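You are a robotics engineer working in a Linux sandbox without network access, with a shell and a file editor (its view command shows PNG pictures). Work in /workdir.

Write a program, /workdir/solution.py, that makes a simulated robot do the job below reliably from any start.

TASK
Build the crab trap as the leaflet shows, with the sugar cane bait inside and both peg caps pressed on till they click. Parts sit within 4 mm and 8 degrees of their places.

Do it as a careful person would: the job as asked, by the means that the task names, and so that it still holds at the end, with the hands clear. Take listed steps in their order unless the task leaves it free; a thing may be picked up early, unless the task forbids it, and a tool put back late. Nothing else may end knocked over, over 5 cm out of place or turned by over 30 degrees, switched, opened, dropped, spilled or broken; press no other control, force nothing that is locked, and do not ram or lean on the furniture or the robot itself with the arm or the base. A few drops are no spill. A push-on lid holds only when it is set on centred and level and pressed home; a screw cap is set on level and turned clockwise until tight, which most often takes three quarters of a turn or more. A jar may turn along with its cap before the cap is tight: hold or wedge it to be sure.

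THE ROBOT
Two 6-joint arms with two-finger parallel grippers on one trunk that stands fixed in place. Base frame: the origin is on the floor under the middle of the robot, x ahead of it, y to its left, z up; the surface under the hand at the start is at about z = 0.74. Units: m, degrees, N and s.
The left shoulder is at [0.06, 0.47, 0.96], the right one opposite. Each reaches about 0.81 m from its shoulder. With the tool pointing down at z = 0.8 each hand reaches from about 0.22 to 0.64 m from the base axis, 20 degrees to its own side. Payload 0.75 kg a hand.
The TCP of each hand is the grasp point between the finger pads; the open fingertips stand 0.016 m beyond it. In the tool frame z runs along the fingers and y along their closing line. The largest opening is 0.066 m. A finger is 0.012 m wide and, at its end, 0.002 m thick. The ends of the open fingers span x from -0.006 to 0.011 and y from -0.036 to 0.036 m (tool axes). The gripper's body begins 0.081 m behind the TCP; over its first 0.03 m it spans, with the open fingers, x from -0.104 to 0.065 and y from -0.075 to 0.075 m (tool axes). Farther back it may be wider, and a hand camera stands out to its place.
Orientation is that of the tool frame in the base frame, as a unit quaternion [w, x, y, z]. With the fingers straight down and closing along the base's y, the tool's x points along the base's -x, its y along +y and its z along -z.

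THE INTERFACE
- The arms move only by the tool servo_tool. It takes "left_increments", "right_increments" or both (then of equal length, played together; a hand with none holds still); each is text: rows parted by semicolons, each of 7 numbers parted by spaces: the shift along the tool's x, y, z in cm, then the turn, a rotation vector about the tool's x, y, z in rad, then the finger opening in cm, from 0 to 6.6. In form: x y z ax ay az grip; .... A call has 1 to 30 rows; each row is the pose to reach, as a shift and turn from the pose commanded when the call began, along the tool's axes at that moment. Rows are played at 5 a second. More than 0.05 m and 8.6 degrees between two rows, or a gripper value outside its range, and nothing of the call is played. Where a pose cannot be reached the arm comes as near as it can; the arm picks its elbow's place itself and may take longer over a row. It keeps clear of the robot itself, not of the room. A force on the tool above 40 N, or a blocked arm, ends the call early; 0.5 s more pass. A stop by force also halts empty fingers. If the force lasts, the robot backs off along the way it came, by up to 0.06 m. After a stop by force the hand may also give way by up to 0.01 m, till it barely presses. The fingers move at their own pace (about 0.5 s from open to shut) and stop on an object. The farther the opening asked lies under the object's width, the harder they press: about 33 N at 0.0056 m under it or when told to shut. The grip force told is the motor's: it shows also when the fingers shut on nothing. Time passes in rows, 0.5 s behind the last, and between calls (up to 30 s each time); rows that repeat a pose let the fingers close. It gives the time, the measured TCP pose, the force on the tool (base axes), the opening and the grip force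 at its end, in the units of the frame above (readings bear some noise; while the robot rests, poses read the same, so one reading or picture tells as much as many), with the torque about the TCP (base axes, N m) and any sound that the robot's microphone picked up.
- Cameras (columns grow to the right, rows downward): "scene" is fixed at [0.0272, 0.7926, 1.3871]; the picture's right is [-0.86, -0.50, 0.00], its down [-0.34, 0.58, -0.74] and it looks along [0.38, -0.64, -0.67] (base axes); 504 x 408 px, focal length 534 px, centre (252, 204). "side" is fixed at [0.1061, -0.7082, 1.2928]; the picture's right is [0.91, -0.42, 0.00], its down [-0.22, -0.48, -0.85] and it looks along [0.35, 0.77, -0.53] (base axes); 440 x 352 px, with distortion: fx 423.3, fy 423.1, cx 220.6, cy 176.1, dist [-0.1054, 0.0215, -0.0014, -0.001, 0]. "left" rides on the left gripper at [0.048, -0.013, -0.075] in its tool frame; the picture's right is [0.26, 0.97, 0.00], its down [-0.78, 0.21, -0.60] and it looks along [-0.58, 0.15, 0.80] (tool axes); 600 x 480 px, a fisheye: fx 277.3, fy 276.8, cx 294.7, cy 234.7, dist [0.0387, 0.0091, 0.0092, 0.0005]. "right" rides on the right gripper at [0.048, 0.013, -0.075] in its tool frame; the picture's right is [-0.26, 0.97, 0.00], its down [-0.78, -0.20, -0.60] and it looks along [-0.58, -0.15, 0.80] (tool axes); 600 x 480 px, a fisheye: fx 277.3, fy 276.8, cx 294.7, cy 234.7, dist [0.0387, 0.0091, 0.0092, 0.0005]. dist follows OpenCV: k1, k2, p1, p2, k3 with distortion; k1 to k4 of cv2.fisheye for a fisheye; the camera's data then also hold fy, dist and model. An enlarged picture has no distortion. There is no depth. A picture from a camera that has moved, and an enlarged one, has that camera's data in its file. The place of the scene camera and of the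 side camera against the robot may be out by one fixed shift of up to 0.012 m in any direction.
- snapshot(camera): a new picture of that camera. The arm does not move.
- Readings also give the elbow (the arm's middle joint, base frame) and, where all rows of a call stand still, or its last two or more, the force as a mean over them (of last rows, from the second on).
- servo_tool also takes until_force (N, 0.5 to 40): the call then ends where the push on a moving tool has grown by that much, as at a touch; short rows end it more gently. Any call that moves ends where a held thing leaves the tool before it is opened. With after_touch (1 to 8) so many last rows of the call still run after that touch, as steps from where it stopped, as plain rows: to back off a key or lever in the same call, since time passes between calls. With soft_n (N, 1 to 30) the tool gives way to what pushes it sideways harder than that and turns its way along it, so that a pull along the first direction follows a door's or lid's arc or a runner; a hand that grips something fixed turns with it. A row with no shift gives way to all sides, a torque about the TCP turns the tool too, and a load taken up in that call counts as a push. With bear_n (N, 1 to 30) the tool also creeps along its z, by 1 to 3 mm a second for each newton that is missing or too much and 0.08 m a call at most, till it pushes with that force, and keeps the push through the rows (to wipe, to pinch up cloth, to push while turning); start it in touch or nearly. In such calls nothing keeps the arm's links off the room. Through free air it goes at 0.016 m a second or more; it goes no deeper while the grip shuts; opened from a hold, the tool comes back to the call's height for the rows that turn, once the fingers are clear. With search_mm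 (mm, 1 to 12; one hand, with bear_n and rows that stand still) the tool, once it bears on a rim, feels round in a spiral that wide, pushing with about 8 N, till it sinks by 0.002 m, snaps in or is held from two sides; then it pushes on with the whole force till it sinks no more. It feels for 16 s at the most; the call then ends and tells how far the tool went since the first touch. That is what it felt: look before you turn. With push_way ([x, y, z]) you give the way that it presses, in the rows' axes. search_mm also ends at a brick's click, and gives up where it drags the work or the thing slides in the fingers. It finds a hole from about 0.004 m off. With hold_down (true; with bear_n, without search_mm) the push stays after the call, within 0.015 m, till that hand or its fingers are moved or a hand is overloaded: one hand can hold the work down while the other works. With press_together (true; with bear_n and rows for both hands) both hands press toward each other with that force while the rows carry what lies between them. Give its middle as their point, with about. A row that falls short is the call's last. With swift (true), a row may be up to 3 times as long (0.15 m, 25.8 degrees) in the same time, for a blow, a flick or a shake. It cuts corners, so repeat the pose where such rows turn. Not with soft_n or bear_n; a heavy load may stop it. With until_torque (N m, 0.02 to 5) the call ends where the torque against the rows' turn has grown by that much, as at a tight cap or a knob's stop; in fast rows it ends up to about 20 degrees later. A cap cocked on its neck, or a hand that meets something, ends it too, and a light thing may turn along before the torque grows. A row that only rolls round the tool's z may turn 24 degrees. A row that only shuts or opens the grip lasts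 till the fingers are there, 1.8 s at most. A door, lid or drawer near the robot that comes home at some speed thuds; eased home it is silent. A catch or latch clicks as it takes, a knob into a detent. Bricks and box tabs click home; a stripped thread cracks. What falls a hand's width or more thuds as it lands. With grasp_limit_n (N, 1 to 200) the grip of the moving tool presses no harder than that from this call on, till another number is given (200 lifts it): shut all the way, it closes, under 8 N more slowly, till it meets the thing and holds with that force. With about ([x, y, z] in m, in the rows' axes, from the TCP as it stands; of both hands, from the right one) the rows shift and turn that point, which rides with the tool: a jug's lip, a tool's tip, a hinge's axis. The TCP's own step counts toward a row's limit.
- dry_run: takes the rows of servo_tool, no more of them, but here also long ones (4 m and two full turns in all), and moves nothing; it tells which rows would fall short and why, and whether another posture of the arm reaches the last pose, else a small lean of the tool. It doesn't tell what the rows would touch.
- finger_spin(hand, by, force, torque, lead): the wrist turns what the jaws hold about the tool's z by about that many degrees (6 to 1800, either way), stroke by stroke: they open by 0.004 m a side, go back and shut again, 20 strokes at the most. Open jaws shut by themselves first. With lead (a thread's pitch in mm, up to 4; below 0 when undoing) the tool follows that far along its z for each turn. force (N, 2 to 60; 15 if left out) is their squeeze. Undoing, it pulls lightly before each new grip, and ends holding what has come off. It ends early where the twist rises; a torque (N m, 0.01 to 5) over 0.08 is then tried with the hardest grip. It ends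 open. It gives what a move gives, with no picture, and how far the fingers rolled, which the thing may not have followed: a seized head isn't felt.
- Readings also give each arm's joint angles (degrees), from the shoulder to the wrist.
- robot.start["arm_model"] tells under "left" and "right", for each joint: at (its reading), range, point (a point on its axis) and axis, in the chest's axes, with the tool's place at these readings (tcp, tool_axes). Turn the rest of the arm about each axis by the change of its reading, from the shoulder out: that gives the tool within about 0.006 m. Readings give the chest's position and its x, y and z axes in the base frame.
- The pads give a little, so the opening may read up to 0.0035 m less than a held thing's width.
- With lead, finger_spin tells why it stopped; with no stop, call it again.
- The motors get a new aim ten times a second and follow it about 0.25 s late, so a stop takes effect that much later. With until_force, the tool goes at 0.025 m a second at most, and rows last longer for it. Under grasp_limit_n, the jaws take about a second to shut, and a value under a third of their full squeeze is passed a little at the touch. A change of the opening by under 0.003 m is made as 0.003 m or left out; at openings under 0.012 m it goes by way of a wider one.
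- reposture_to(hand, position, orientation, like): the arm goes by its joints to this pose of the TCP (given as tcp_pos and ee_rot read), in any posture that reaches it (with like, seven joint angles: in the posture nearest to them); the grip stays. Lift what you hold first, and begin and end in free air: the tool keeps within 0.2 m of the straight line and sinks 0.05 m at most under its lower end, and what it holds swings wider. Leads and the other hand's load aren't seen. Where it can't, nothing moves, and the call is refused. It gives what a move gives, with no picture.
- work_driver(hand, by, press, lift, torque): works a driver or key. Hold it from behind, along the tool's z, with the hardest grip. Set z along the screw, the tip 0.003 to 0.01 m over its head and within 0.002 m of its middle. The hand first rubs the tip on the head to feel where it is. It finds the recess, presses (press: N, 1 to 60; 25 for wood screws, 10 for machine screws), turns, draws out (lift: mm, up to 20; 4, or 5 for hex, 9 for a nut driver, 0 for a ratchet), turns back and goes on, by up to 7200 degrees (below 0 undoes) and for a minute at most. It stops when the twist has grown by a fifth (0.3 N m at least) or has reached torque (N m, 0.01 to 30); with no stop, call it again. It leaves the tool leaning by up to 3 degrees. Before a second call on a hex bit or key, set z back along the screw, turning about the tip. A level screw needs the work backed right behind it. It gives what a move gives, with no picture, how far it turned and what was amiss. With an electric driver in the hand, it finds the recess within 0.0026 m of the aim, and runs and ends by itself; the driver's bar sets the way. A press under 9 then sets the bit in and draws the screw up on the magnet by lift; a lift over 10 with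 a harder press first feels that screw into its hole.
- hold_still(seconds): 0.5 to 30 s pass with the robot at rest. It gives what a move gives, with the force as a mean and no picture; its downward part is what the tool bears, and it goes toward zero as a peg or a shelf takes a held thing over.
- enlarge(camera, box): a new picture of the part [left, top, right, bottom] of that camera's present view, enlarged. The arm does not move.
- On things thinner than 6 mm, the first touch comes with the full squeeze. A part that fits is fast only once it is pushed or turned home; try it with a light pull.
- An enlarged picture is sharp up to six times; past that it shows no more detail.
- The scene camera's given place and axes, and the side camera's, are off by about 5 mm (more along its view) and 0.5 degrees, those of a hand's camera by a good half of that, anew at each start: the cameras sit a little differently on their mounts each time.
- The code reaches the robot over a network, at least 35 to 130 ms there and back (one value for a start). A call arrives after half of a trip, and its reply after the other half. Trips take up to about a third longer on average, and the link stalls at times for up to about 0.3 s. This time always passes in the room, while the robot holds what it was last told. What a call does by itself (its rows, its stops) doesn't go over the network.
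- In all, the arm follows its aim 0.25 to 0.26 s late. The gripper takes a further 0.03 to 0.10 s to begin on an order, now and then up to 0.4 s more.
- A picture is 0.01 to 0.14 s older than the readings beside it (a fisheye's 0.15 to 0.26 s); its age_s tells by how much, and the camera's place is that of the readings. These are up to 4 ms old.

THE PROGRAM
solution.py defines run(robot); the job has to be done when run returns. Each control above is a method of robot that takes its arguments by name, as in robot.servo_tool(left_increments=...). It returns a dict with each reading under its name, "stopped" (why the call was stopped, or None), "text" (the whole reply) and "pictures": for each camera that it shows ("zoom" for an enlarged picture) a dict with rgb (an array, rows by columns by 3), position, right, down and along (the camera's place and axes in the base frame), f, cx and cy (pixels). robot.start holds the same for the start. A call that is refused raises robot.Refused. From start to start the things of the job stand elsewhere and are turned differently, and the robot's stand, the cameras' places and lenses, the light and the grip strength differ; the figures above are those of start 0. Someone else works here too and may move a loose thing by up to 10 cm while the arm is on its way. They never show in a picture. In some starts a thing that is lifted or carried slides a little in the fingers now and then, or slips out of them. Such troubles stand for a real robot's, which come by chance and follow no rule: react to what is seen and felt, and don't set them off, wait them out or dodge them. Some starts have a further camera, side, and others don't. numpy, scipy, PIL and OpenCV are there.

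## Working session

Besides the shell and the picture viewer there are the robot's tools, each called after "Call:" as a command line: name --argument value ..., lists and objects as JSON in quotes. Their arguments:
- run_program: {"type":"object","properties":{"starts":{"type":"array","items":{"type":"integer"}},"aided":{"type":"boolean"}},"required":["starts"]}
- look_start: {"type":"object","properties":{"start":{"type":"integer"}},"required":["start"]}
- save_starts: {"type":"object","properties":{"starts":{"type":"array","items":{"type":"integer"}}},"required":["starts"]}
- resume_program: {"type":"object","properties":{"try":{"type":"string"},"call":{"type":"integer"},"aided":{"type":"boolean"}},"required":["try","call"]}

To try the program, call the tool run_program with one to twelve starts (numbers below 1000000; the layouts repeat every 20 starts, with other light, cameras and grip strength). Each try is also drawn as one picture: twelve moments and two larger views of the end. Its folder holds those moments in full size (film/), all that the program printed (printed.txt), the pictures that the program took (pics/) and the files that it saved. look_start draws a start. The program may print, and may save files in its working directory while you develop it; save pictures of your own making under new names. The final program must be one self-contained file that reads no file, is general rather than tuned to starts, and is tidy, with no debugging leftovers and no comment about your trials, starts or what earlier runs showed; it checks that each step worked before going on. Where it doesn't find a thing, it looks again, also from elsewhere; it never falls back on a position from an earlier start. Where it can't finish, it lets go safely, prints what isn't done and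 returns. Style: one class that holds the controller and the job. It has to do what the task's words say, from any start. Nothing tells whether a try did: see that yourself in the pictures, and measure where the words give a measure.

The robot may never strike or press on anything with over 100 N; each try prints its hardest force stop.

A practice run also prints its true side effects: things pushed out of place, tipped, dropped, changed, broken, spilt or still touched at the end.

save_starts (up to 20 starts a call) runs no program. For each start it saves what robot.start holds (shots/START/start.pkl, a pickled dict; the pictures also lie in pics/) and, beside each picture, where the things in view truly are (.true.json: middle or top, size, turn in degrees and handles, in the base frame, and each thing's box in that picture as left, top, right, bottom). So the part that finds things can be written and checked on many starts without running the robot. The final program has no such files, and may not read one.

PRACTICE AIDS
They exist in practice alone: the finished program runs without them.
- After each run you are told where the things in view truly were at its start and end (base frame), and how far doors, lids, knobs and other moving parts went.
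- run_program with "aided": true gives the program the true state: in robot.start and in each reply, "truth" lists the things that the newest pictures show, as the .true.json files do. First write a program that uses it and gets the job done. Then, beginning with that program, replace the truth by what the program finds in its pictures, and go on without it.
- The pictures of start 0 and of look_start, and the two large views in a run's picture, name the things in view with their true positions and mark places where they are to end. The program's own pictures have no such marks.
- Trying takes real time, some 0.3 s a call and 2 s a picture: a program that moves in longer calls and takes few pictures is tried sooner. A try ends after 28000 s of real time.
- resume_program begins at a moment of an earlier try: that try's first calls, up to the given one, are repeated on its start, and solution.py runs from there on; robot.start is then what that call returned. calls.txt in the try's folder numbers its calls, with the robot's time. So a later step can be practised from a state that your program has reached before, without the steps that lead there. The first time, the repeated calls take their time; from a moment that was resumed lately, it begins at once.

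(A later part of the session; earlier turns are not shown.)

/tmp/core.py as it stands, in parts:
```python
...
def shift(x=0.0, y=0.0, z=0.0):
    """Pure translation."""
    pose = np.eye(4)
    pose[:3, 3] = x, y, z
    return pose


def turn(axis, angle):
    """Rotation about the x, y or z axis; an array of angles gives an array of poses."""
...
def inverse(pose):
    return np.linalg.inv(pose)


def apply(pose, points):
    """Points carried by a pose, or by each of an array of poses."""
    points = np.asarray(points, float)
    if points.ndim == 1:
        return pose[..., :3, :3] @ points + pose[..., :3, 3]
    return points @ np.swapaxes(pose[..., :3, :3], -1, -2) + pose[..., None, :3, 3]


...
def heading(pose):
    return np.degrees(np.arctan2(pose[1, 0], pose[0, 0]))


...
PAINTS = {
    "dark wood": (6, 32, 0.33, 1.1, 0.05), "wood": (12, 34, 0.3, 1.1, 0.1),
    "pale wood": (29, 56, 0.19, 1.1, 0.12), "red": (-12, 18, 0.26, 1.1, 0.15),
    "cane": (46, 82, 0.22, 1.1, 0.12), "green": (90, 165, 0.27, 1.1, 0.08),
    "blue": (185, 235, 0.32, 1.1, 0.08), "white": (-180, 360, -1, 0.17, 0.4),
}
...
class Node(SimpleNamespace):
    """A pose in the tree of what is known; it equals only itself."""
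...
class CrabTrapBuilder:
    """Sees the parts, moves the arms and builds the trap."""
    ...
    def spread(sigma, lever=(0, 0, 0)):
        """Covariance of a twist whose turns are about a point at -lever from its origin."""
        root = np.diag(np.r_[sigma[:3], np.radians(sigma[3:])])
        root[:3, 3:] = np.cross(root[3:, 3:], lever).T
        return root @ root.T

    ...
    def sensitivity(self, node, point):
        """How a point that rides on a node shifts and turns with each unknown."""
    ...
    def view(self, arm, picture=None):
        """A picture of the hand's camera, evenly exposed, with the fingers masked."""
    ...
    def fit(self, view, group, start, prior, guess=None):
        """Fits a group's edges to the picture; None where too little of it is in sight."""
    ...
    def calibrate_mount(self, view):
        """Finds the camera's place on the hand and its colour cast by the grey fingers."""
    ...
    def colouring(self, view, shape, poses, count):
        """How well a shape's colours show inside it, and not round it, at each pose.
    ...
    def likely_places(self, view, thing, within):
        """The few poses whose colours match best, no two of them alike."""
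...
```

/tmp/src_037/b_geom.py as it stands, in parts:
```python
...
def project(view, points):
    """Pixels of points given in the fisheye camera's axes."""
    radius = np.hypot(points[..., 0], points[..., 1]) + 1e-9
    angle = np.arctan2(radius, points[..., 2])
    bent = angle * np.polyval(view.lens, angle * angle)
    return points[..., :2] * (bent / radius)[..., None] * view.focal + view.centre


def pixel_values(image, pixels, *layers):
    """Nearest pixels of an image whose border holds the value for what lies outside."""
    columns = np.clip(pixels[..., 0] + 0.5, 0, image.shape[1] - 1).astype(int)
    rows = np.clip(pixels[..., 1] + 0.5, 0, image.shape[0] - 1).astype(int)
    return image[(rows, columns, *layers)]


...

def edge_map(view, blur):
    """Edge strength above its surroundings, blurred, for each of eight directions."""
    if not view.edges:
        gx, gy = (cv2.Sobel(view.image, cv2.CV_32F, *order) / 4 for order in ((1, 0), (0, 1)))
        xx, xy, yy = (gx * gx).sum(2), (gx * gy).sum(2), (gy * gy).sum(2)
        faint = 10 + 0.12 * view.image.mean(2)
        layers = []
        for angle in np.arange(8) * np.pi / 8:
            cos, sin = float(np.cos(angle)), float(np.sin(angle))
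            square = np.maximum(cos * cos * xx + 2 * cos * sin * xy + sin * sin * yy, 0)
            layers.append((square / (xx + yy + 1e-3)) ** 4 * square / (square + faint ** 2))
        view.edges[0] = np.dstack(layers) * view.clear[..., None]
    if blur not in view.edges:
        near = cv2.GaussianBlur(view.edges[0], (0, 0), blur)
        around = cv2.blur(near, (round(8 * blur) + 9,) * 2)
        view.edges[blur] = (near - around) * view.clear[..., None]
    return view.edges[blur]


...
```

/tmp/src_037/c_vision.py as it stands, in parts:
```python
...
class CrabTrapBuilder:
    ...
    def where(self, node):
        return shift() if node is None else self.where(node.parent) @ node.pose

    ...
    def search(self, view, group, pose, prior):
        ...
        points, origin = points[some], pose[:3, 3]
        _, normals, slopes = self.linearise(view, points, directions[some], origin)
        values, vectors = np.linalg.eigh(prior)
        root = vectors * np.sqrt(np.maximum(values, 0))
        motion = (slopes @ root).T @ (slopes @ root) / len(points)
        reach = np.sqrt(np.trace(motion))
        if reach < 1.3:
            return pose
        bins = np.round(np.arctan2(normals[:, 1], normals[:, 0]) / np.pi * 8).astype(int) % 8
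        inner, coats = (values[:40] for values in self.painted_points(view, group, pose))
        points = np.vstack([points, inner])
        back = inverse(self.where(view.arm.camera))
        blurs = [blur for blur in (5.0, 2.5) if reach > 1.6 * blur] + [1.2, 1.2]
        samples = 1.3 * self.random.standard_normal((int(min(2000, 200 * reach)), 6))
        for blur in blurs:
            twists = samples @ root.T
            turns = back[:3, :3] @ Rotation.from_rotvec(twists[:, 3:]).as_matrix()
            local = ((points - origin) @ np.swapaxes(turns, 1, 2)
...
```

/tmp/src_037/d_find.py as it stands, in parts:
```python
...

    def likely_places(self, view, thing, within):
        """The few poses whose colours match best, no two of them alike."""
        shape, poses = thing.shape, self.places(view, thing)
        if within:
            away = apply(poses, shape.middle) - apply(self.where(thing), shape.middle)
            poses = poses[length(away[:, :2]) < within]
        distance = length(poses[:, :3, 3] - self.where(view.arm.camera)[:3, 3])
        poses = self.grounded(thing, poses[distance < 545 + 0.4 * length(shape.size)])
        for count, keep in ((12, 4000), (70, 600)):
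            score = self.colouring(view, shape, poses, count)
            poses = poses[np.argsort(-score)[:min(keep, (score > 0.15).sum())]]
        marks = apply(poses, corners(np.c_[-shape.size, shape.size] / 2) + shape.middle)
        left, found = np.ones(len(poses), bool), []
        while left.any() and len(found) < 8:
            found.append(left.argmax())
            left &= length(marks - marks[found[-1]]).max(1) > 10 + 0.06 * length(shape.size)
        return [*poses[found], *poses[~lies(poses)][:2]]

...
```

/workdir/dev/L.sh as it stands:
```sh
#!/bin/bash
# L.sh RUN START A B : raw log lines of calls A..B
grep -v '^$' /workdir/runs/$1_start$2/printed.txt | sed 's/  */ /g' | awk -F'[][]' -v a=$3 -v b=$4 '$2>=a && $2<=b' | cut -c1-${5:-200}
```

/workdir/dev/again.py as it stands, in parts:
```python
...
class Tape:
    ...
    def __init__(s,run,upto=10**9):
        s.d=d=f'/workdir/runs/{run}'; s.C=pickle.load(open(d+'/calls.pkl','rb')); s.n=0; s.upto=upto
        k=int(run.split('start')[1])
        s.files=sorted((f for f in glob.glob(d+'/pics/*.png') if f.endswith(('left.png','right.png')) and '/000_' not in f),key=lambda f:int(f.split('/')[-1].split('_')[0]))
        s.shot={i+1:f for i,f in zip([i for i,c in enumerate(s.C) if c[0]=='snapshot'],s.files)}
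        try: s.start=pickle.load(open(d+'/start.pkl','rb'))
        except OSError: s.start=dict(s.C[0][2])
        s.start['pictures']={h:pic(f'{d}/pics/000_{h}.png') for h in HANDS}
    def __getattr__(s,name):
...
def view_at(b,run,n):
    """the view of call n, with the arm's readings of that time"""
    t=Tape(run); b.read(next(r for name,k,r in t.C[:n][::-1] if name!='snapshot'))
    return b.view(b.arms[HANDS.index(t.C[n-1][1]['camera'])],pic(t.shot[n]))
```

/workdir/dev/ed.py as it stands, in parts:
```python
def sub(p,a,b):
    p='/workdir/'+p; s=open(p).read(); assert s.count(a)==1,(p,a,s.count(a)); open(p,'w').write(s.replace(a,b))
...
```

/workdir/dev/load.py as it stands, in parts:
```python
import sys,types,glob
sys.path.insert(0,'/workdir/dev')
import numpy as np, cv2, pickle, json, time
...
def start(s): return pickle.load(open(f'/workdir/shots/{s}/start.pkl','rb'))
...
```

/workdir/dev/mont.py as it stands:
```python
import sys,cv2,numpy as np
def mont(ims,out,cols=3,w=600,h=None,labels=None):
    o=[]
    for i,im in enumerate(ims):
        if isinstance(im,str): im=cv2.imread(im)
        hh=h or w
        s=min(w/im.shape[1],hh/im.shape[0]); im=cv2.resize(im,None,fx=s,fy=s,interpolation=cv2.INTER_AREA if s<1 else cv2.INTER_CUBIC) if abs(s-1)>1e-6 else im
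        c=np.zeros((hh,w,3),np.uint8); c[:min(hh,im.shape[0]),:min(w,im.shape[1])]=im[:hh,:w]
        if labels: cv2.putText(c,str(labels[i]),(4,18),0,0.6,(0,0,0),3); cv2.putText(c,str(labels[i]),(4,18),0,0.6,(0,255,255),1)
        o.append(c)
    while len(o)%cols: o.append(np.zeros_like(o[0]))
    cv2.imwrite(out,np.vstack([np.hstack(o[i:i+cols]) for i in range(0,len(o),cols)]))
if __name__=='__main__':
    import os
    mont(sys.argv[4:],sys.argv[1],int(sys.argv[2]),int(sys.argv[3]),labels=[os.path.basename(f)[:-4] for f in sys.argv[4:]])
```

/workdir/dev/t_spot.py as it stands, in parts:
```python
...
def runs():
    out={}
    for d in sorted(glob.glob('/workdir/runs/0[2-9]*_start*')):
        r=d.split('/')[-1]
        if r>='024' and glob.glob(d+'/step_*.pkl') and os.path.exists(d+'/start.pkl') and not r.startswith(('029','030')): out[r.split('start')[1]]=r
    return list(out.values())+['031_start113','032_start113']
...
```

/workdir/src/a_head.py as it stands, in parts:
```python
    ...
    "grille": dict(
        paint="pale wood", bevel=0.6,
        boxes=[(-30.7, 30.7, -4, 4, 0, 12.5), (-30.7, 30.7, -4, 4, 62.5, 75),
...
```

```bash
cd /workdir; bash dev/L.sh 037 155 143 213 230; ls runs/037_start155/look_0{19,20}*; python3 dev/mont.py /tmp/m.jpg 3 640 $(ls runs/037_start155/look_0{19,20}*.jpg | tail -9)
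```

```text
[143] LOOK r trap 751 0.75/0.9/0 frame 620 0.74/0.9/1 
[143] WAY board right 5 grip [-56 0 64] [-0.34 0 -0.94]
[145] LOOK r trap 315 0.69/0.9/5 frame 212 0.64/0.9/4 
[147] LOOK r trap 184 0.65/1.0/1 frame 119 0.57/1.0/1 
[149] took [-0.7 -1.2 2.7 -0.1 0 0.2]
[154] LOOK l trap 413 0.73/0.9/2 frame 348 0.71/0.9/1 board 137 0.77/0.5/5 | slid [0.1 -0.7 -0.1] err [0.1 -0.6 -0.3]
[155] LOOK r trap 238 0.70/0.9/1 frame 173 0.66/0.9/1 board 112 0.81/0.6/5 | slid [0.6 -1.1 -0.2] err [0 -0.8 -0.1]
[155] off [-3.1 -0.5 136.6 -0.2 0.2 -0.1]
[157] LOOK l trap 407 0.73/0.8/0 frame 352 0.72/0.8/1 board 144 0.73/0.7/2 | slid [0.5 -1.4 -0.1] err [-0.8 0 -0.6]
[158] LOOK r trap 264 0.71/0.9/0 frame 198 0.68/0.9/2 board 112 0.82/0.6/1 | slid [0.6 -1.3 -0.1] err [-0.8 -0.1 -0.6]
[158] off [-3.3 0.9 124.1 0 0 -0.1]
[162] rub 1.7 [0 3] at [-4.3 1.9 -0.9] F [9 13 1]
[163] rub 0.4 [0 -3.1] at [-2.6 -1.4 -0.7] F [12 14 1]
[164] rub -0.9 [0 3.2] at [-3 3.8 -0.6] F [-10 -13 -2]
[165] rub -2.2 [0 -3.3] at [-2 -1.5 -4.5] F [10 11 3]
[166] rub -3.5 [0 3.4] at [-2.6 0.4 -4.7] F [-2 -2 -4]
[167] rub -4.8 [0 -3.5] at [-2.5 -1 -5.4] F [8 9 -2]
[168] LOOK l trap 402 0.73/0.9/1 frame 342 0.72/0.9/0 board 141 0.75/0.6/2 | slid [0.4 -1.5 0.5] err [1.1 -0.5 -0.7]
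[169] LOOK r trap 276 0.72/1.0/3 frame 205 0.69/1.0/6 board 111 0.81/0.6/4 | slid [0.3 -1.8 0.4] err [0.5 -0.7 -0.6]
[169] off [-2.1 -0.9 111.1 -0.5 -0.6 -0.2]
[171] LOOK l trap 365 0.73/0.9/0 frame 306 0.72/0.9/1 board 125 0.74/0.9/1 | slid [0.3 -1.8 0.4] err [-0.3 -0.3 -0.5]
[172] LOOK r trap 351 0.71/0.9/1 frame 276 0.68/0.9/5 board 105 0.79/0.7/2 | slid [0.5 -2 0.3] err [-0.2 -0.4 -1.4]
[172] off [0.2 -0.9 79.9 -0.2 0 0.2]
[177] rub 1.7 [0 3] at [0.1 2.9 1.9] F [1 2 3]
[178] rub 0.4 [0 -3.1] at [0.3 -1.9 0.4] F [-7 -7 -1]
[179] rub -0.9 [0 3.2] at [0.4 2.8 0.4] F [-2 -2 0]
[180] rub -2.2 [0 -3.3] at [-0.2 -1.9 0.3] F [10 12 1]
[181] rub -3.2 [0 3.4] at [0.8 2.2 -0.6] F [-5 -6 -3]
[182] rub -4.1 [0 -3.5] at [0.4 -1.7 -2.6] F [-1 0 2]
[183] rub -5.4 [0 3.6] at [-0.1 1.7 -4.3] F [-3 -4 1]
[184] rub -6.7 [0 -3.7] at [0.6 -1.1 -6.1] F [2 3 -1]
[185] LOOK l trap 353 0.73/0.9/0 frame 290 0.71/0.9/0 board 114 0.76/0.9/2 | slid [0.3 -2 -0.1] err [0.3 -0.1 -0.7]
[186] LOOK r trap 373 0.71/0.9/2 frame 299 0.68/0.9/7 board 112 0.77/0.8/6 | slid [0.4 -2 0] err [-0.4 -0.2 -0.8]
[186] off [0.1 -0.2 70.3 -0.2 0.4 0.4]
[191] LOOK l trap 251 0.76/0.8/1 frame 186 0.75/0.8/0 rack 39 0.40/1.0/0!! board 75 0.55/1.0/1 (w 78 0.55/0) | slid [0.3 -2 0.3] err [0.2 -0.6 -0.4]
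[192] LOOK r trap 365 0.74/0.9/1 frame 281 0.72/0.9/3 board 114 0.74/1.0/3 | slid [0.1 -2.3 0.2] err [0.2 -0.3 -0.7]
[192] off [-1.2 0.2 1.2 0.3 0 0.2]
[196] LOOK l trap 388 0.71/0.8/1 frame 231 0.74/0.8/1 board 94 0.54/1.0/1 (w 46 0.79/7) 
[197] LOOK r trap 757 0.52/0.8/4 (w 754 0.51/2) frame 510 0.59/0.8/3 
[197] PLACED board True [-0.6 -0.5 -6.6 -0.3 0 0.1] err [0.1 0.4 7] 291s
[200] LOOK r trap 606 0.74/0.9/2 frame 370 0.71/0.8/1 
[203] LOOK l trap 583 0.74/0.8/2 frame 364 0.73/0.8/1 
[206] LOOK r trap 603 0.65/0.7/1 (w 605 0.65/1) frame 410 0.73/0.8/3 
[206] TROUBLE the board has not stayed in its seat
[206] WAY board right 1 grip [-59 0 66] [0 0 -1]
[208] LOOK r trap 556 0.72/0.8/1 frame 473 0.70/0.8/3 board 97 0.49/0.1/4!! (w 100 0.53/14) 
[208] TROUBLE the board is not where it was
[213] LOOK r trap 448 0.59/0.8/3 frame 432 0.58/0.8/3 board 125 0.47/0.0/10!! (w 128 0.47/9) 
runs/037_start155/look_0191.jpg
runs/037_start155/look_0192.jpg
runs/037_start155/look_0196.jpg
runs/037_start155/look_0197.jpg
runs/037_start155/look_0200.jpg
runs/037_start155/look_0203.jpg
runs/037_start155/look_0206.jpg
runs/037_start155/look_0208.jpg
```

View /tmp/m.jpg

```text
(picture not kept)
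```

```bash
cd /workdir; cat > /tmp/t150b.py <<'EOF'
import sys; sys.path.insert(0,'/workdir/dev')
from again import *
run='037_start150'
t=Tape(run); b=CrabTrapBuilder(t)
for arm in b.arms: b.calibrate_mount(b.view(arm,t.start['pictures'][arm.hand]))
ims=[]
for n in (5,7,17):
    v=view_at(b,run,n); th=Node(kind='tray',shape=b.shapes['tray'])
    P=b.likely_places(v,th,None)
    print(n,[(p[:2,3].round(0).tolist(),round(heading(p)),round(float(b.colouring(v,th.shape,p[None],70)[0]),2)) for p in P])
    for pose in P[:4]+[shift(280,177,740)@turn('z',-90)]:
        link=b.sensitivity(v.arm.camera,pose[:3,3]); prior=link@b.covariance@link.T+b.spread((16,16,0,0,0,4))
        f=b.fit(v,[th],pose,prior)
        if f: print('   ',f.pose[:3,3],f.count,round(f.edges,2),round(f.colour,2),round(f.surprise),f.shown)
    p=v.paints[...,list(PAINTS).index('pale wood')]
    ims.append(np.vstack([np.clip(v.image,0,255).astype(np.uint8)[:260,:,::-1],np.repeat((p[:260]*255).astype(np.uint8)[...,None],3,2)]))
cv2.imwrite('/tmp/m.jpg',np.hstack(ims))
EOF
python3 /tmp/t150b.py
```

```text
5 [([220.0, 416.0], -80, 0.63), ([372.0, 416.0], -65, 0.63), ([220.0, 408.0], -60, 0.62), ([276.0, 208.0], -75, 0.62), ([284.0, 176.0], -60, 0.62), ([316.0, 424.0], -65, 0.61), ([244.0, 408.0], -70, 0.61), ([356.0, 416.0], -60, 0.61), ([220.0, 416.0], -80, 0.63), ([228.0, 424.0], -85, 0.63)]
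    [236.2  391.39 738.63] 248 0.32 0.84 12 67
    [345.61 428.76 732.27] 226 0.27 0.76 3 70
    [231.95 353.77 736.64] 199 0.2 0.85 5 58
    [280.09 211.02 732.6 ] 254 0.25 0.86 3 70
    [280.05 163.15 741.67] 257 0.44 0.7 1 65
7 [([204.0, 416.0], -100, 0.68), ([204.0, 424.0], -110, 0.67), ([196.0, 272.0], -90, 0.66), ([196.0, 400.0], -85, 0.66), ([196.0, 184.0], -90, 0.66), ([196.0, 336.0], -95, 0.65), ([196.0, 312.0], -90, 0.65), ([196.0, 368.0], -90, 0.64), ([204.0, 416.0], -100, 0.68), ([204.0, 424.0], -110, 0.67)]
    [198.47 400.19 743.18] 159 0.35 0.93 6 67
    [193.62 392.69 721.63] 141 0.26 0.94 2 64
    [195.67 268.67 741.37] 221 0.32 0.98 2 70
    [196.35 360.9  728.46] 173 0.31 0.97 5 70
    [261.92 175.63 730.84] 249 0.66 0.72 3 70
17 [([252.0, 184.0], -85, 0.74), ([252.0, 128.0], -90, 0.69), ([252.0, 208.0], -90, 0.68), ([252.0, 144.0], -85, 0.67), ([236.0, 336.0], -80, 0.67), ([292.0, 160.0], -65, 0.66), ([220.0, 416.0], -85, 0.64), ([292.0, 208.0], -80, 0.63), ([252.0, 184.0], -85, 0.74), ([252.0, 192.0], -85, 0.73)]
    [274.   155.55 753.75] 234 0.72 0.86 6 66
    [273.98 155.73 753.84] 231 0.72 0.86 14 66
    [273.99 155.16 753.63] 245 0.7 0.86 7 66
    [274.02 155.65 753.72] 233 0.72 0.86 11 66
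    [273.95 155.29 753.75] 244 0.7 0.86 3 66
```

View /tmp/m.jpg

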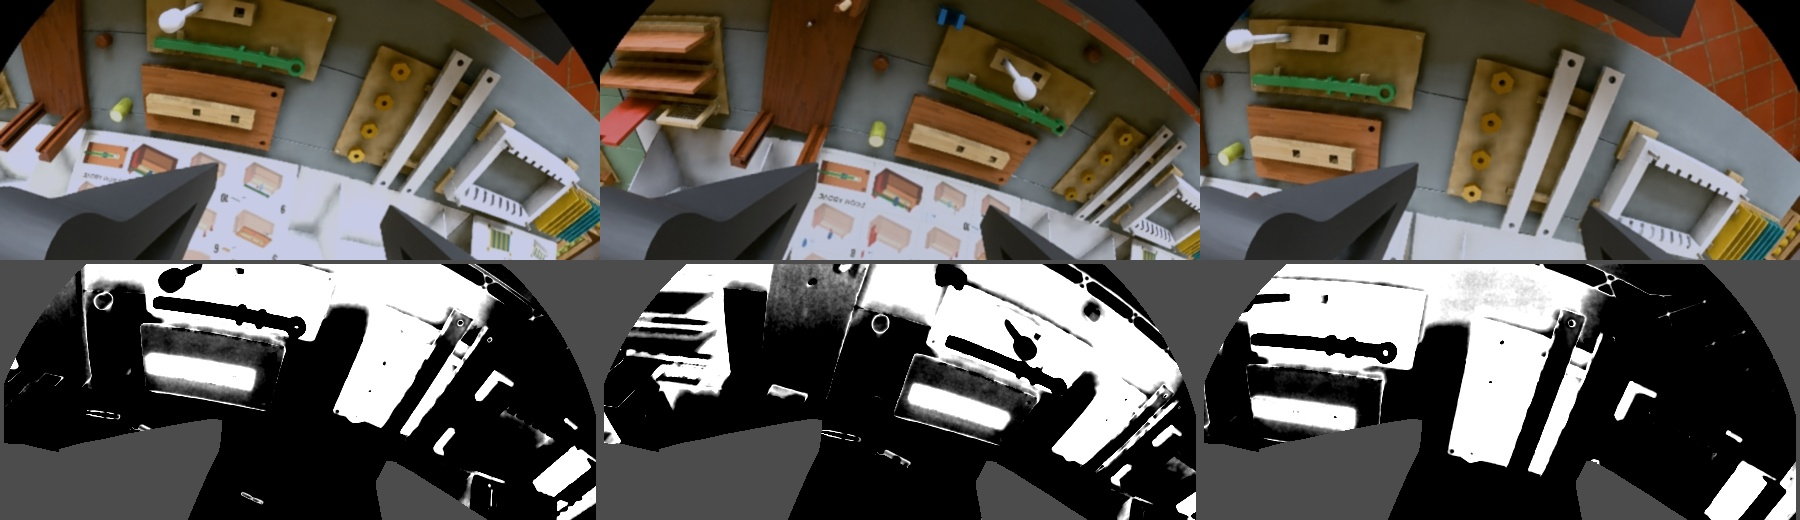

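```bash
cd /workdir; sed -i "s/if r>='024' and glob/if r>='024' and r!='037_start150' and glob/" dev/t_spot.py; cd dev; timeout 560 python3 t_spot.py base tray,rack,frame,roof 2>&1 | cut -c1-300
```

```text
034_start150                   ~~~~^^^
  File "/workdir/dev/load.py", line 21, in thaw
    d,kw=pickle.load(open(f,'rb')); b=CrabTrapBuilder.__new__(CrabTrapBuilder); vars(b).update(d); [vars(a).setdefault('setbacks',[]) for a in b.arms]; return b,kw
         ~~~~~~~~~~~^^^^^^^^^^^^^^
EOFError: Ran out of input

51 runs 424s
tray    hits 148 (stance wrong 0) near-miss  21 false  1 113: 14 never [] F [('rt113', 29, np.float64(0.83))]
rack    hits 151 (stance wrong 0) near-miss   4 false  0 113: 17 never [] F []
frame   hits 180 (stance wrong 0) near-miss   5 false  0 113: 23 never ['tart90', 'art110'] F []
roof    hits 150 (stance wrong 0) near-miss   0 false 39 113: 17 never [] F [('art81', 10, np.float64(0.84)), ('art82', 10, np.float64(0.84)), ('art88', 10, np.float64(0.76)), ('art90', 10, np.float64(0.76)), ('art90', 12, np.float64(0.75)), ('art93', 10, np.float64(0.75))]
```

```bash
cd /workdir; python3 - <<'EOF'
import sys; sys.path.insert(0,'dev')
from ed import sub
sub('src/d_find.py','''    def likely_places(self, view, thing, within):
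        """The few poses whose colours match best, no two of them alike."""
''','''    def edging(self, view, shape, poses, count):
        """How well a shape's edges show at each pose, give or take a few pixels."""
        local = (inverse(self.where(view.arm.camera)) @ poses).astype(np.float32)
        points, directions = shape.edges[:count, :3], shape.edges[:count, 3:6]
        pixels = project(view, apply(local, points))
        along = project(view, apply(local, points + directions)) - pixels
        return pixel_values(edge_map(view, 2.5), pixels, bins_of(along[..., ::-1] * (-1, 1))).mean(1)

    def likely_places(self, view, thing, within):
        """The few poses that match best, by colour and a large thing's edges, no two alike."""
''')
sub('src/d_find.py','''            score = self.colouring(view, shape, poses, count)
            poses = poses[np.argsort(-score)[:min(keep, (score > 0.15).sum())]]
''','''            score = self.colouring(view, shape, poses, count)
            poses, score = poses[score > 0.15], score[score > 0.15]
            if shape.size[1] > 50:
                score += 4 * self.edging(view, shape, poses, 2 * count)
            poses = poses[np.argsort(-score)[:keep]]
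''')
sub('src/c_vision.py','''        bins = np.round(np.arctan2(normals[:, 1], normals[:, 0]) / np.pi * 8).astype(int) % 8
''','''        bins = bins_of(normals)
''')
sub('src/b_geom.py','''def edge_map(view, blur):''','''def bins_of(normals):
    """The layers of the edge map for edges with these normals."""
    return np.round(np.arctan2(normals[..., 1], normals[..., 0]) / np.pi * 8).astype(int) % 8


def edge_map(view, blur):''')
EOF
python3 /tmp/t150b.py; rm -rf runs/034_start150/step_*; cd dev; timeout 560 python3 t_spot.py edge tray,rack,frame,roof 2>&1 | cut -c1-300
```

```text
5 [([268.0, 392.0], -95, 0.52), ([260.0, 416.0], -80, 0.58), ([276.0, 216.0], -75, 0.59), ([228.0, 424.0], -85, 0.63), ([420.0, 176.0], -85, 0.48), ([284.0, 176.0], -80, 0.56), ([284.0, 176.0], -60, 0.62), ([252.0, 320.0], -65, 0.61), ([268.0, 392.0], -95, 0.52), ([260.0, 416.0], -80, 0.58)]
    [267.98 392.86 736.74] 266 0.33 0.81 1 70
    [269.39 414.6  741.82] 262 0.38 0.63 9 70
    [279.56 214.43 735.71] 277 0.27 0.86 1 70
    [268.77 414.19 744.08] 265 0.36 0.63 6 70
    [280.1  163.29 741.5 ] 260 0.44 0.7 1 65
7 [([260.0, 168.0], -90, 0.47), ([196.0, 248.0], -90, 0.62), ([196.0, 336.0], -90, 0.64), ([196.0, 408.0], -90, 0.64), ([260.0, 120.0], -90, 0.59), ([196.0, 184.0], -90, 0.66), ([196.0, 368.0], -90, 0.64), ([228.0, 176.0], -95, 0.6), ([260.0, 168.0], -90, 0.47), ([196.0, 248.0], -90, 0.62)]
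    [261.95 175.67 730.56] 252 0.66 0.74 5 70
    [195.39 258.27 742.11] 230 0.31 0.94 1 69
    [196.91 340.73 739.88] 202 0.29 0.98 1 70
    [198.26 411.58 737.6 ] 153 0.37 0.92 1 67
    [261.92 175.62 730.79] 250 0.66 0.72 3 70
17 [([276.0, 152.0], -90, 0.59), ([276.0, 184.0], -90, 0.57), ([252.0, 152.0], -85, 0.67), ([252.0, 128.0], -90, 0.69), ([300.0, 120.0], -90, 0.59), ([252.0, 184.0], -85, 0.74), ([252.0, 208.0], -90, 0.68), ([276.0, 224.0], -90, 0.55), ([276.0, 152.0], -90, 0.59), ([276.0, 144.0], -90, 0.58)]
    [273.93 155.71 753.99] 237 0.72 0.86 6 66
    [273.94 155.27 753.81] 243 0.71 0.86 3 66
    [274.01 155.64 753.78] 234 0.72 0.86 9 66
    [274.   155.73 753.71] 231 0.72 0.86 14 66
    [273.93 155.29 753.88] 245 0.71 0.86 3 66
50 runs 508s
tray    hits 151 (stance wrong 0) near-miss  22 false  1 113: 16 never [] F [('rt113', 29, np.float64(0.84))]
rack    hits 152 (stance wrong 0) near-miss   8 false  0 113: 17 never [] F []
frame   hits 195 (stance wrong 0) near-miss   7 false  0 113: 24 never [] F []
roof    hits 160 (stance wrong 0) near-miss   2 false 37 113: 21 never [] F [('art81', 10, np.float64(0.83)), ('art82', 10, np.float64(0.84)), ('art88', 10, np.float64(0.76)), ('art90', 10, np.float64(0.76)), ('art97', 10, np.float64(0.81)), ('art98', 10, np.float64(0.88))]
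```

```bash
cd /workdir; cat src/e_motion.py src/f_plan.py
```

```text
    # ---- Moving ----

    @staticmethod
    def commanded(arm, q):
        """The pose to command for these true joint angles, given the joints' sag and friction."""
        frames = joint_frames(arm.hand, q)
        elbow, hand = (apply(inverse(frames[0]), point)[0]
                       for point in (frames[2][:3, 3], apply(frames[5], (0, 0, 80))))
        sag = np.array([0, 0.00195 * hand + 0.0012 * elbow, 0.00195 * (hand - elbow), 0, 0, 0])
        friction = (0.29, 0.22, 0.2, 0.14, 0.15, 0.3) + 0.42 * abs(sag)
        aims = q - arm.offsets - sag + friction * arm.slide
        return tool_pose(arm.hand, np.clip(aims, *(JOINT_RANGE + (0.5, -0.5)).T))

    def anchor(self, arm):
        """Holds the tool where it is, in free air, by a command whose pose is known."""
        if not arm.anchored:
            arm.command = self.commanded(arm, arm.q + arm.offsets)
            rotation = np.roll(Rotation.from_matrix(arm.command[:3, :3]).as_quat(), 1)
            try:
                self.read(self.robot.reposture_to(
                    hand=arm.hand, position=(arm.command[:3, 3] / 1000).tolist(),
                    orientation=rotation.tolist()))
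                arm.anchored = True
            except self.robot.Refused:
                arm.command = tool_pose(arm.hand, arm.q)

    def send(self, arm, commands, opening=None, **options):
        """Plays commanded poses, a row each if they are near enough; tells why not, if not."""
        arm.opening = arm.opening if opening is None else float(np.clip(opening, 0, 66))
        poses = [arm.command]
        for goal in commands:
            step = difference(goal, poses[-1])
            parts = int(max(length(step[:3]) / 48, length(step[3:]) / 0.146)) + 1
            poses += list(between(poses[-1], goal, parts + 1)[1:])
        for first in range(1, len(poses), 30):
            batch = np.array(poses[first:first + 30])
            rows = [(*difference(step, shift()) * (0.1, 0.1, 0.1, 1, 1, 1), arm.opening / 10)
                    for step in inverse(arm.command) @ batch]
            text = "; ".join(" ".join(f"{value:.5f}" for value in row) for row in rows)
            reply = self.robot.servo_tool(**{arm.hand + "_increments": text}, **options)
            self.read(reply)
            arm.command = batch[-1]
            if reply["stopped"]:
                arm.command, arm.anchored = tool_pose(arm.hand, arm.q), False
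                return reply["stopped"]
            for key in reply:
                if "out of reach" in key:
                    arm.command, arm.anchored = self.commanded(arm, arm.q + arm.offsets), False
                    return reply[key]
        return None

    def follow(self, arm, path, opening=None, rest=0):
        """Leads the joints along true joint angles, a row each, against their friction."""
        commands, last = [], arm.q + arm.offsets
        for q in path:
            push = np.clip((q - last) / 0.12, -1, 1)
            arm.slide, last = push + (1 - abs(push)) * 0.7 * arm.slide, q
            commands.append(self.commanded(arm, q))
        if stopped := self.send(arm, commands + commands[-1:] * rest, opening):
            raise self.setback(arm, f"the {arm.hand} arm was stopped: {stopped}")

    def setback(self, arm, message, lost=None):
        """A trouble with an arm's present pose, which plans will avoid from now on."""
        arm.setbacks.append(self.where(arm.tool))
        arm.anchored = False
        return Trouble(message, lost)

    @staticmethod
    def paced(arm, path, pace):
        """A dense joint path cut into rows of at most pace mm, the last ones shorter."""
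        poses = tool_pose(arm.hand, path)
        turns = Rotation.from_matrix(poses[1:, :3, :3] @ np.swapaxes(poses[:-1, :3, :3], 1, 2))
        rows = np.maximum(length(np.diff(poses[:, :3, 3], axis=0)) / pace, turns.magnitude() / 0.13)
        rows = np.r_[0, np.cumsum(rows + 1e-9)]
        ease = min(1.0, rows[-1] / 3)
        marks = np.linspace(0, rows[-1] - ease, int(rows[-1] - ease) + 2)[1:]
        marks = np.r_[marks, rows[-1] - ease / 3, rows[-1]] if ease > 0.5 else np.r_[rows[-1]]
        return np.stack([np.interp(marks, rows, angles) for angles in path.T], axis=1)

    def angles(self, arm, poses):
        """True joint angles that bring the tool to these poses."""
        q = joint_angles(arm.hand, poses @ inverse(arm.tool.pose))
        if not within_limits(q - arm.offsets, -1).all():
            raise Trouble(f"the {arm.hand} arm does not reach there")
        return q

    def glide(self, arm, goal, pace=15.0, opening=None, rest=0):
        """Moves the tool straight to a pose."""
        path = self.angles(arm, between(self.where(arm.tool), goal, 12))
        self.follow(arm, self.paced(arm, path, pace), opening, rest)

    def settle(self, arm, goal, across=1.5, height=2.0, tries=4):
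        """Corrects the tool's place until it is near enough to a pose."""
        for _ in range(tries):
            error = difference(goal, self.where(arm.tool))
            if length(error[:2]) < across and abs(error[2]) < height:
                return
            self.follow(arm, [self.angles(arm, goal)])
        if length(difference(goal, self.where(arm.tool))[:3]) > 3:
            arm.anchored = False

    def grip(self, arm, opening, rows=3, **options):
        self.send(arm, [arm.command] * rows, opening, **options)

    def surroundings(self):
        """The robot's stand, the table and what else must be kept off."""
        found = [(shift(), np.vstack([ROBOT_BOXES, TABLE_BOX]))]
        for tray in self.all("tray"):
            found.append((tray.pose, np.array(NEIGHBOURS)))
            for (y0, z0), (y1, z1), x0, x1 in LEAFLETS:
                slope = turn("x", np.degrees(np.arctan2(z1 - z0, y1 - y0)))
                found.append((tray.pose @ shift(0, y0, z0) @ slope,
                              np.array([(x0, x1, 0, np.hypot(y1 - y0, z1 - z0), -3, 3)])))
        return found

    def solids(self, things):
        return [(self.where(thing), thing.shape.bounds) for thing in things]

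    def obstacles(self, *without):
        return self.surroundings() + self.solids(t for t in self.things if t not in without)

    @staticmethod
    def limbs(arm, q):
        """An arm at these joint angles as obstacles."""
        frames = joint_frames(arm.hand, q)
        return [(frames[1], LINK_BOX), (frames[2], LINK_BOX), (frames[6], arm.tool.shape.boxes)]

    @staticmethod
    def room(arm, poses, balls, obstacles):
        """The gaps between a hand at these poses and the obstacles or the robot's own guard."""
        read = tool_pose(arm.hand, joint_angles(arm.hand, poses) - arm.offsets)
        return np.minimum(clearance(poses, balls, obstacles),
                          clearance(read, balls, [(shift(), ROBOT_BOXES)]) - ROBOT_GUARD)

    @staticmethod
    def raised(arm, pose, height, back):
        """Joint angles with the tool at this height, drawn back at least so far to the shoulder."""
        inward = unit((SHOULDERS[arm.hand] - pose[:3, 3]) * (1, 1, 0))
        lifted = [shift(*inward[:2] * pull, max(0, height - pose[2, 3])) @ pose
                  for pull in range(back, 200, 10)]
        q = joint_angles(arm.hand, np.array(lifted))
        return np.clip(q[np.argmax(q[:, 2] > 24)], *(JOINT_RANGE + (6, -6)).T + arm.offsets)

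    @staticmethod
    def balls(arm, opening=0):
        """The hand and its load as balls in tool axes."""
        balls = hand_balls(max(arm.width, opening))
        if arm.held:
            load = arm.held.shape.balls
            balls = np.vstack([balls, np.c_[apply(arm.held.pose, load[:, :3]), load[:, 3]]])
        return balls

    def free_way(self, arm, goal, balls):
        """Joint angles at the corners of a way to a pose that keeps the balls off everything."""
        start, first, last = self.where(arm.tool), arm.q + arm.offsets, self.angles(arm, goal)
        other = self.other(arm)
        obstacles = self.obstacles(arm.held) + self.limbs(other, other.q + other.offsets)
        ends = clearance(np.array([start, goal]), balls, obstacles)

        def shortfall(bends):
            count = 48 // (len(bends) - 1)
            path = np.vstack([np.linspace(a, b, count) for a, b in zip(bends, bends[1:])])
            poses = tool_pose(arm.hand, path)
            gone = np.r_[0, np.cumsum(length(np.diff(poses[:, :3, 3], axis=0)))]
            wanted = np.minimum(*(np.minimum(28, gap + 0.2 * np.maximum(way - 25, 0))
                                  for gap, way in zip(ends, (gone, gone[-1] - gone))))
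            return np.maximum(wanted - clearance(poses, balls, obstacles), 0)

        options = [np.array([first, last])]
        for out, back, lift in itertools.product((0, 70), (0, 70), range(40, 241, 40)):
            height = min(start[2, 3], goal[2, 3]) + lift
            options.append(np.array([first, self.raised(arm, start, height, out),
                                     self.raised(arm, goal, height, back), last]))
        best, least = None, np.full(1, np.inf)
        for attempt in range(500):
            if attempt < len(options):
                bends = options[attempt]
            else:
                bends = np.linspace(first, last, 4) if len(best) == 2 else best.copy()
                bends = bends if len(bends) == 5 else np.insert(bends, 2, bends[1:3].mean(0), 0)
                bends[self.random.integers(1, 4)] += self.random.normal(
                    0, self.random.choice((0.3, 1, 2)) * np.array((4, 4, 6, 6, 8, 10)))
                if not reachable(bends[1:-1] + (0, 0, 5, 0, 0, 0)).all():
                    continue
            lack = least if np.isnan(bends).any() else shortfall(bends)
            if length(lack) + lack.max() < length(least) + least.max():
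                best, least = bends, lack
            if least.max() < 3:
                break
        self.note("travel", arm, attempt, least.max(), ends)
        if least.max() > 15:
            arm.setbacks.append(goal)
            raise Trouble(f"the {arm.hand} arm has no free way")
        return best

    def travel(self, arm, goal, opening=None, rest=2):
        """Takes the tool to a pose by a way that keeps it and its load off everything."""
        self.anchor(arm)
        bends = self.free_way(arm, goal, self.balls(arm, opening or 0))
        legs = [self.paced(arm, np.linspace(a, b, 14), 34.0) for a, b in zip(bends, bends[1:])]
        self.follow(arm, np.vstack(legs), opening, rest)

    def make_way(self, arm):
        """Parks every arm but this one at its own side."""
        for other in self.arms:
            park = shift(*SHOULDERS[other.hand] + (230, 0, 120)) @ DOWN
            if other is not arm and length(difference(park, self.where(other.tool))[:3]) > 60:
                self.travel(other, park, rest=0)

    # ---- Planning ----

    @staticmethod
    def grips(thing):
        """Ways to hold a thing: poses of the tool in its axes, to take it and once it is lifted.

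        A lying part is taken with the camera facing its top.
        """
        kind = thing.kind
        spins = range(0, 360, 90 if kind == "frame" else 15 if kind in ROUND else 180)
        tilts = range(-45, 46, 15 if kind in ROUND else 5)
        x, y, z, spin, tilt, lean = np.array([
            (*place, *angles) for place in GRIPS[kind][1]
            for angles in itertools.product(spins, tilts, LEANS.get(kind, (0,)))], float).T
        base, finger = turn("z", spin) @ DOWN, turn("y", tilt) @ shift(*-PAD)
        base[:, :3, 3] = np.c_[x, y, z]
        cost = ((tilt + 5) / 18) ** 2 + (lean / 5) ** 2
        if lies(thing.pose):
            cost[tilt > 0] = np.inf
        elif kind == "board":
            cost += ((tilt - x * np.cos(np.radians(spin)) - 58) / 35) ** 2
        elif kind != "frame":
            cost += (x / 20) ** 2 + 0.5 * (z != z[0])
        return SimpleNamespace(taking=base @ turn("x", lean) @ finger, holding=base @ finger,
                               tilt=tilt, cost=cost, width=GRIPS[kind][0], spins=ALIKE[kind])

    @staticmethod
    def slanted_grip(thing):
        """The grip by which a part is turned from lying to standing, or back."""
        return shift(*GRIPS[thing.kind][1][0]) @ DOWN @ turn("y", -45) @ shift(*-PAD)

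    def laying_grips(self, thing):
        """Yields ways to hold a lying or upturned part, which serve only to lay it elsewhere."""
        shape = thing.shape
        if thing.pose[2, 2] < -0.5:
            poses = turn("z", ALIKE[thing.kind]) @ shape.reversed @ self.slanted_grip(thing)
            yield SimpleNamespace(taking=poses, holding=[poses[0]] * len(poses), cost=0.0,
                                  width=shape.size[1])
            return
        for by_ends in range(1 + (thing.kind in ROUND)):
            spin, tilt = np.mgrid[90 * by_ends:360:180, -30:31:10].reshape(2, -1)
            poses = (inverse(shape.lying) @ shift(z=shape.size[0] / 2 + 1) @ turn("z", spin)
                     @ DOWN @ turn("y", tilt) @ shift(*-PAD))
            yield SimpleNamespace(taking=poses, holding=poses, cost=(tilt / 18) ** 2,
                                  width=shape.size[1 + by_ends])

    @staticmethod
    def strain(arm, poses, *lifts):
        """A cost for working at these poses and as much above them; infinite out of reach."""
        poses = np.array([shift(z=lift) @ poses for lift in lifts])
        q = joint_angles(arm.hand, poses)
        cost = (np.maximum(45 - q[..., 2], 0) / 14) ** 2 + (q[..., 5] / 150) ** 2
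        for setback in arm.setbacks:
            cost += 3 * np.exp(-(((poses - setback) / (0.7, 0.7, 0.7, 60)) ** 2).sum((-1, -2)))
        return np.where(reachable(q) & within_limits(q - arm.offsets, 5), cost, np.inf).max(0)

    @staticmethod
    def crowding(gaps, least=1.0):
        """A cost for working with so little room."""
        return np.where(gaps > least, 3 * np.exp(-np.maximum(gaps, 0) / 6), np.inf)

    def taking_costs(self, thing, grips, without=()):
        """For each arm, the cost of taking a thing by each grip where it now stands."""
        tools = self.where(thing) @ grips.taking
        balls, obstacles = hand_balls(grips.width + APPROACH), self.obstacles(thing, *without)
        costs = np.array([self.strain(arm, tools, 0, 28) + grips.cost for arm in self.arms])
        for arm, own in zip(self.arms, costs):
            some = np.isfinite(own)
            gaps = [self.room(arm, shift(z=lift) @ tools[some], balls, obstacles)
                    for lift in (0, 25)]
            gaps.append(clearance(tools[some], balls, self.solids([thing])) + 3)
            own[some] += self.crowding(np.min(gaps, axis=0))
        return costs

    def ways(self, thing, grips, seats, built, without=()):
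        """Every way to take a loose part and to hold it at one of the seats, the cheapest first.

        A part that lies or is hard to take may first be stood somewhere better.
        """
        kind, found = thing.kind, []
        direct = self.taking_costs(thing, grips, without)
        relay = kind in SMALL + ("lever",) and thing.relays < 8
        if relay and lies(thing.pose):
            direct[:], detour = np.inf, 9
        else:
            detour = 8 + direct.min() / 4 if relay else np.inf
        for arm, own in zip(self.arms, direct):
            costs = np.minimum(own, grips.cost + detour)
            order = np.argsort(costs)[:np.isfinite(costs).sum()]
            if len(grips.spins) > 2:
                order = order[np.unique(grips.tilt[order], return_index=True)[1]]
            for index, seat, spin in itertools.product(order[:120], seats, turn("z", grips.spins)):
                found.append(SimpleNamespace(
                    arm=arm, thing=thing, grip=grips.taking[index], hold=grips.holding[index],
                    width=grips.width, seat=seat @ spin, cost=costs[index],
                    relay=costs[index] < own[index]))
        if found:
            tools = np.array([way.seat @ way.hold for way in found])
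            room = self.crowding(clearance(tools, hand_balls(grips.width + 8), built))
            for way, tool, extra in zip(found, tools, room):
                way.tool = tool
                way.cost += extra + 0.7 * (kind == "board" and tool[0, 0] < 0)
        return sorted((way for way in found if np.isfinite(way.cost)), key=lambda way: way.cost)

    def fitting_costs(self, ways, lead, frames):
        """The whole cost of each way with the frame at each of these poses."""
        costs = np.full((len(frames), len(ways)), np.inf)
        for arm in self.arms:
            own = [i for i, way in enumerate(ways) if way.arm is arm]
            if own:
                tools = frames[:, None] @ np.array([ways[i].tool for i in own])
                costs[:, own] = self.strain(arm, tools, 0, lead) + [ways[i].cost for i in own]
        return costs

    def loose(self, kind):
        return [thing for thing in self.all(kind) if not thing.fitted]

    def free_seats(self, kind):
        taken = [thing.seat[:3, 3] for thing in self.all(kind) if thing.fitted]
        return [seat for seat in SEATS[kind]
                if all(length(seat[:3, 3] - place) > 5 for place in taken)]

    def built(self):
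        """The trap as obstacles in the frame's axes."""
        frame, *parts = self.trap()
        return [(shift(), frame.shape.bounds)] + [(part.pose, part.shape.bounds) for part in parts]

    def best_way(self, kind):
        """The best way to fit a part with the frame where it is, or None."""
        frame, lead, best = self.all("frame")[0], GATES[kind][0].rim + 12, []
        for thing in self.loose(kind):
            ways = self.ways(thing, self.grips(thing), self.free_seats(kind), self.built())
            costs = self.fitting_costs(ways, lead, frame.pose[None])[0]
            obstacles = self.obstacles(thing, *self.trap())
            for arm in self.arms:
                some = [i for i, way in enumerate(ways) if way.arm is arm and np.isfinite(costs[i])]
                if some:
                    tools = frame.pose @ np.array([ways[i].tool for i in some])
                    balls = hand_balls(ways[0].width + 8)
                    gaps = [self.room(arm, shift(z=lift) @ tools, balls, obstacles)
                            for lift in (0, lead / 2, lead + 10)]
                    costs[some] += self.crowding(np.min(gaps, axis=0), 4.0)
            if ways:
                best.append(ways[costs.argmin()])
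                vars(best[-1]).update(cost=costs.min(), base=frame, gates=GATES[kind])
        return self.cheapest(best)

    @staticmethod
    def cheapest(ways):
        return min((way for way in ways if np.isfinite(way.cost)),
                   key=lambda way: way.cost, default=None)

    def free_spots(self, thing, stance, route):
        """Poses on the bench where a part has room, off the frame's route, and their costs."""
        x, y, spin = np.array(list(itertools.product(
            range(*BENCH[:2], 15), range(BENCH[2] + OVERHANG + 35, BENCH[3], 15), SPOT_SPINS))).T
        spots = turn("z", spin)
        spots[:, :3, 3] = apply(level(self.all("tray")[0].pose, TABLE), np.c_[x, y, 0 * x])
        long, wide = abs(stance[:2, :3]) @ thing.shape.size / 2
        foot = np.linspace((-1, 0, 0), (1, 0, 0), 9) * (long - wide)
        gaps = self.bench_gaps(other for other in self.things if other is not thing)
        room = self.on_map(gaps, apply(spots, foot)).min(1) - wide
        if route is not None:
            room = np.minimum(room, self.frame_gap(route, spots[:, :3, 3]).min(0) - 25)
        costs = 6 * np.exp(-room / 20) + length(spots[:, :2, 3] - thing.pose[:2, 3]) / 150
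        return spots[room > 12] @ stance, costs[room > 12]

    def way_to_spot(self, thing, grips, stance, route, wanted):
        """The best way to put a part on a free spot, or None.

        Where wanted names arms and a grip, the spot suits taking the part again by these.
        """
        spots, costs = self.free_spots(thing, stance, route)
        obstacles, balls, found = self.obstacles(thing), hand_balls(grips.width + 16), []

        def handling(arm, grip, hand):
            tools = spots @ grip
            cost = self.strain(arm, tools, 0, 45)
            some = np.isfinite(cost + costs)
            cost[some] += self.crowding(self.room(arm, tools[some], hand, obstacles))
            return cost

        if wanted:
            roomy = np.vstack([hand_balls(50), BODY_BALLS + (0, 0, 0, 5)])
            later = np.min([handling(arm, wanted[1], roomy) for arm in wanted[0]], axis=0)
            if thing.kind in ROUND and not lies(stance):
                later = np.repeat(later.reshape(-1, len(SPOT_SPINS)).min(1), len(SPOT_SPINS))
            costs += np.minimum(later, 25)
        for arm, own in zip(self.arms, self.taking_costs(thing, grips)):
            for index in np.argsort(own)[:min(8, np.isfinite(own).sum(), len(spots))]:
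                totals = own[index] + costs + handling(arm, grips.holding[index], balls)
                found.append(SimpleNamespace(
                    arm=arm, thing=thing, grip=grips.taking[index], hold=grips.holding[index],
                    width=grips.width, seat=spots[totals.argmin()], cost=totals.min(),
                    base=None, gates=[OPEN_GATE]))
        return self.cheapest(found)

    def way_aside(self, thing, route=None, wanted=None):
        """The best way to stand a part on a free spot, else to lay it where it can be stood up."""
        way = self.way_to_spot(thing, self.grips(thing), shift(), route, wanted)
        if lies(thing.pose):
            wanted = (self.arms, self.slanted_grip(thing))
            for grips in self.laying_grips(thing):
                way = way or self.way_to_spot(thing, grips, thing.shape.lying, route, wanted)
        return way
```

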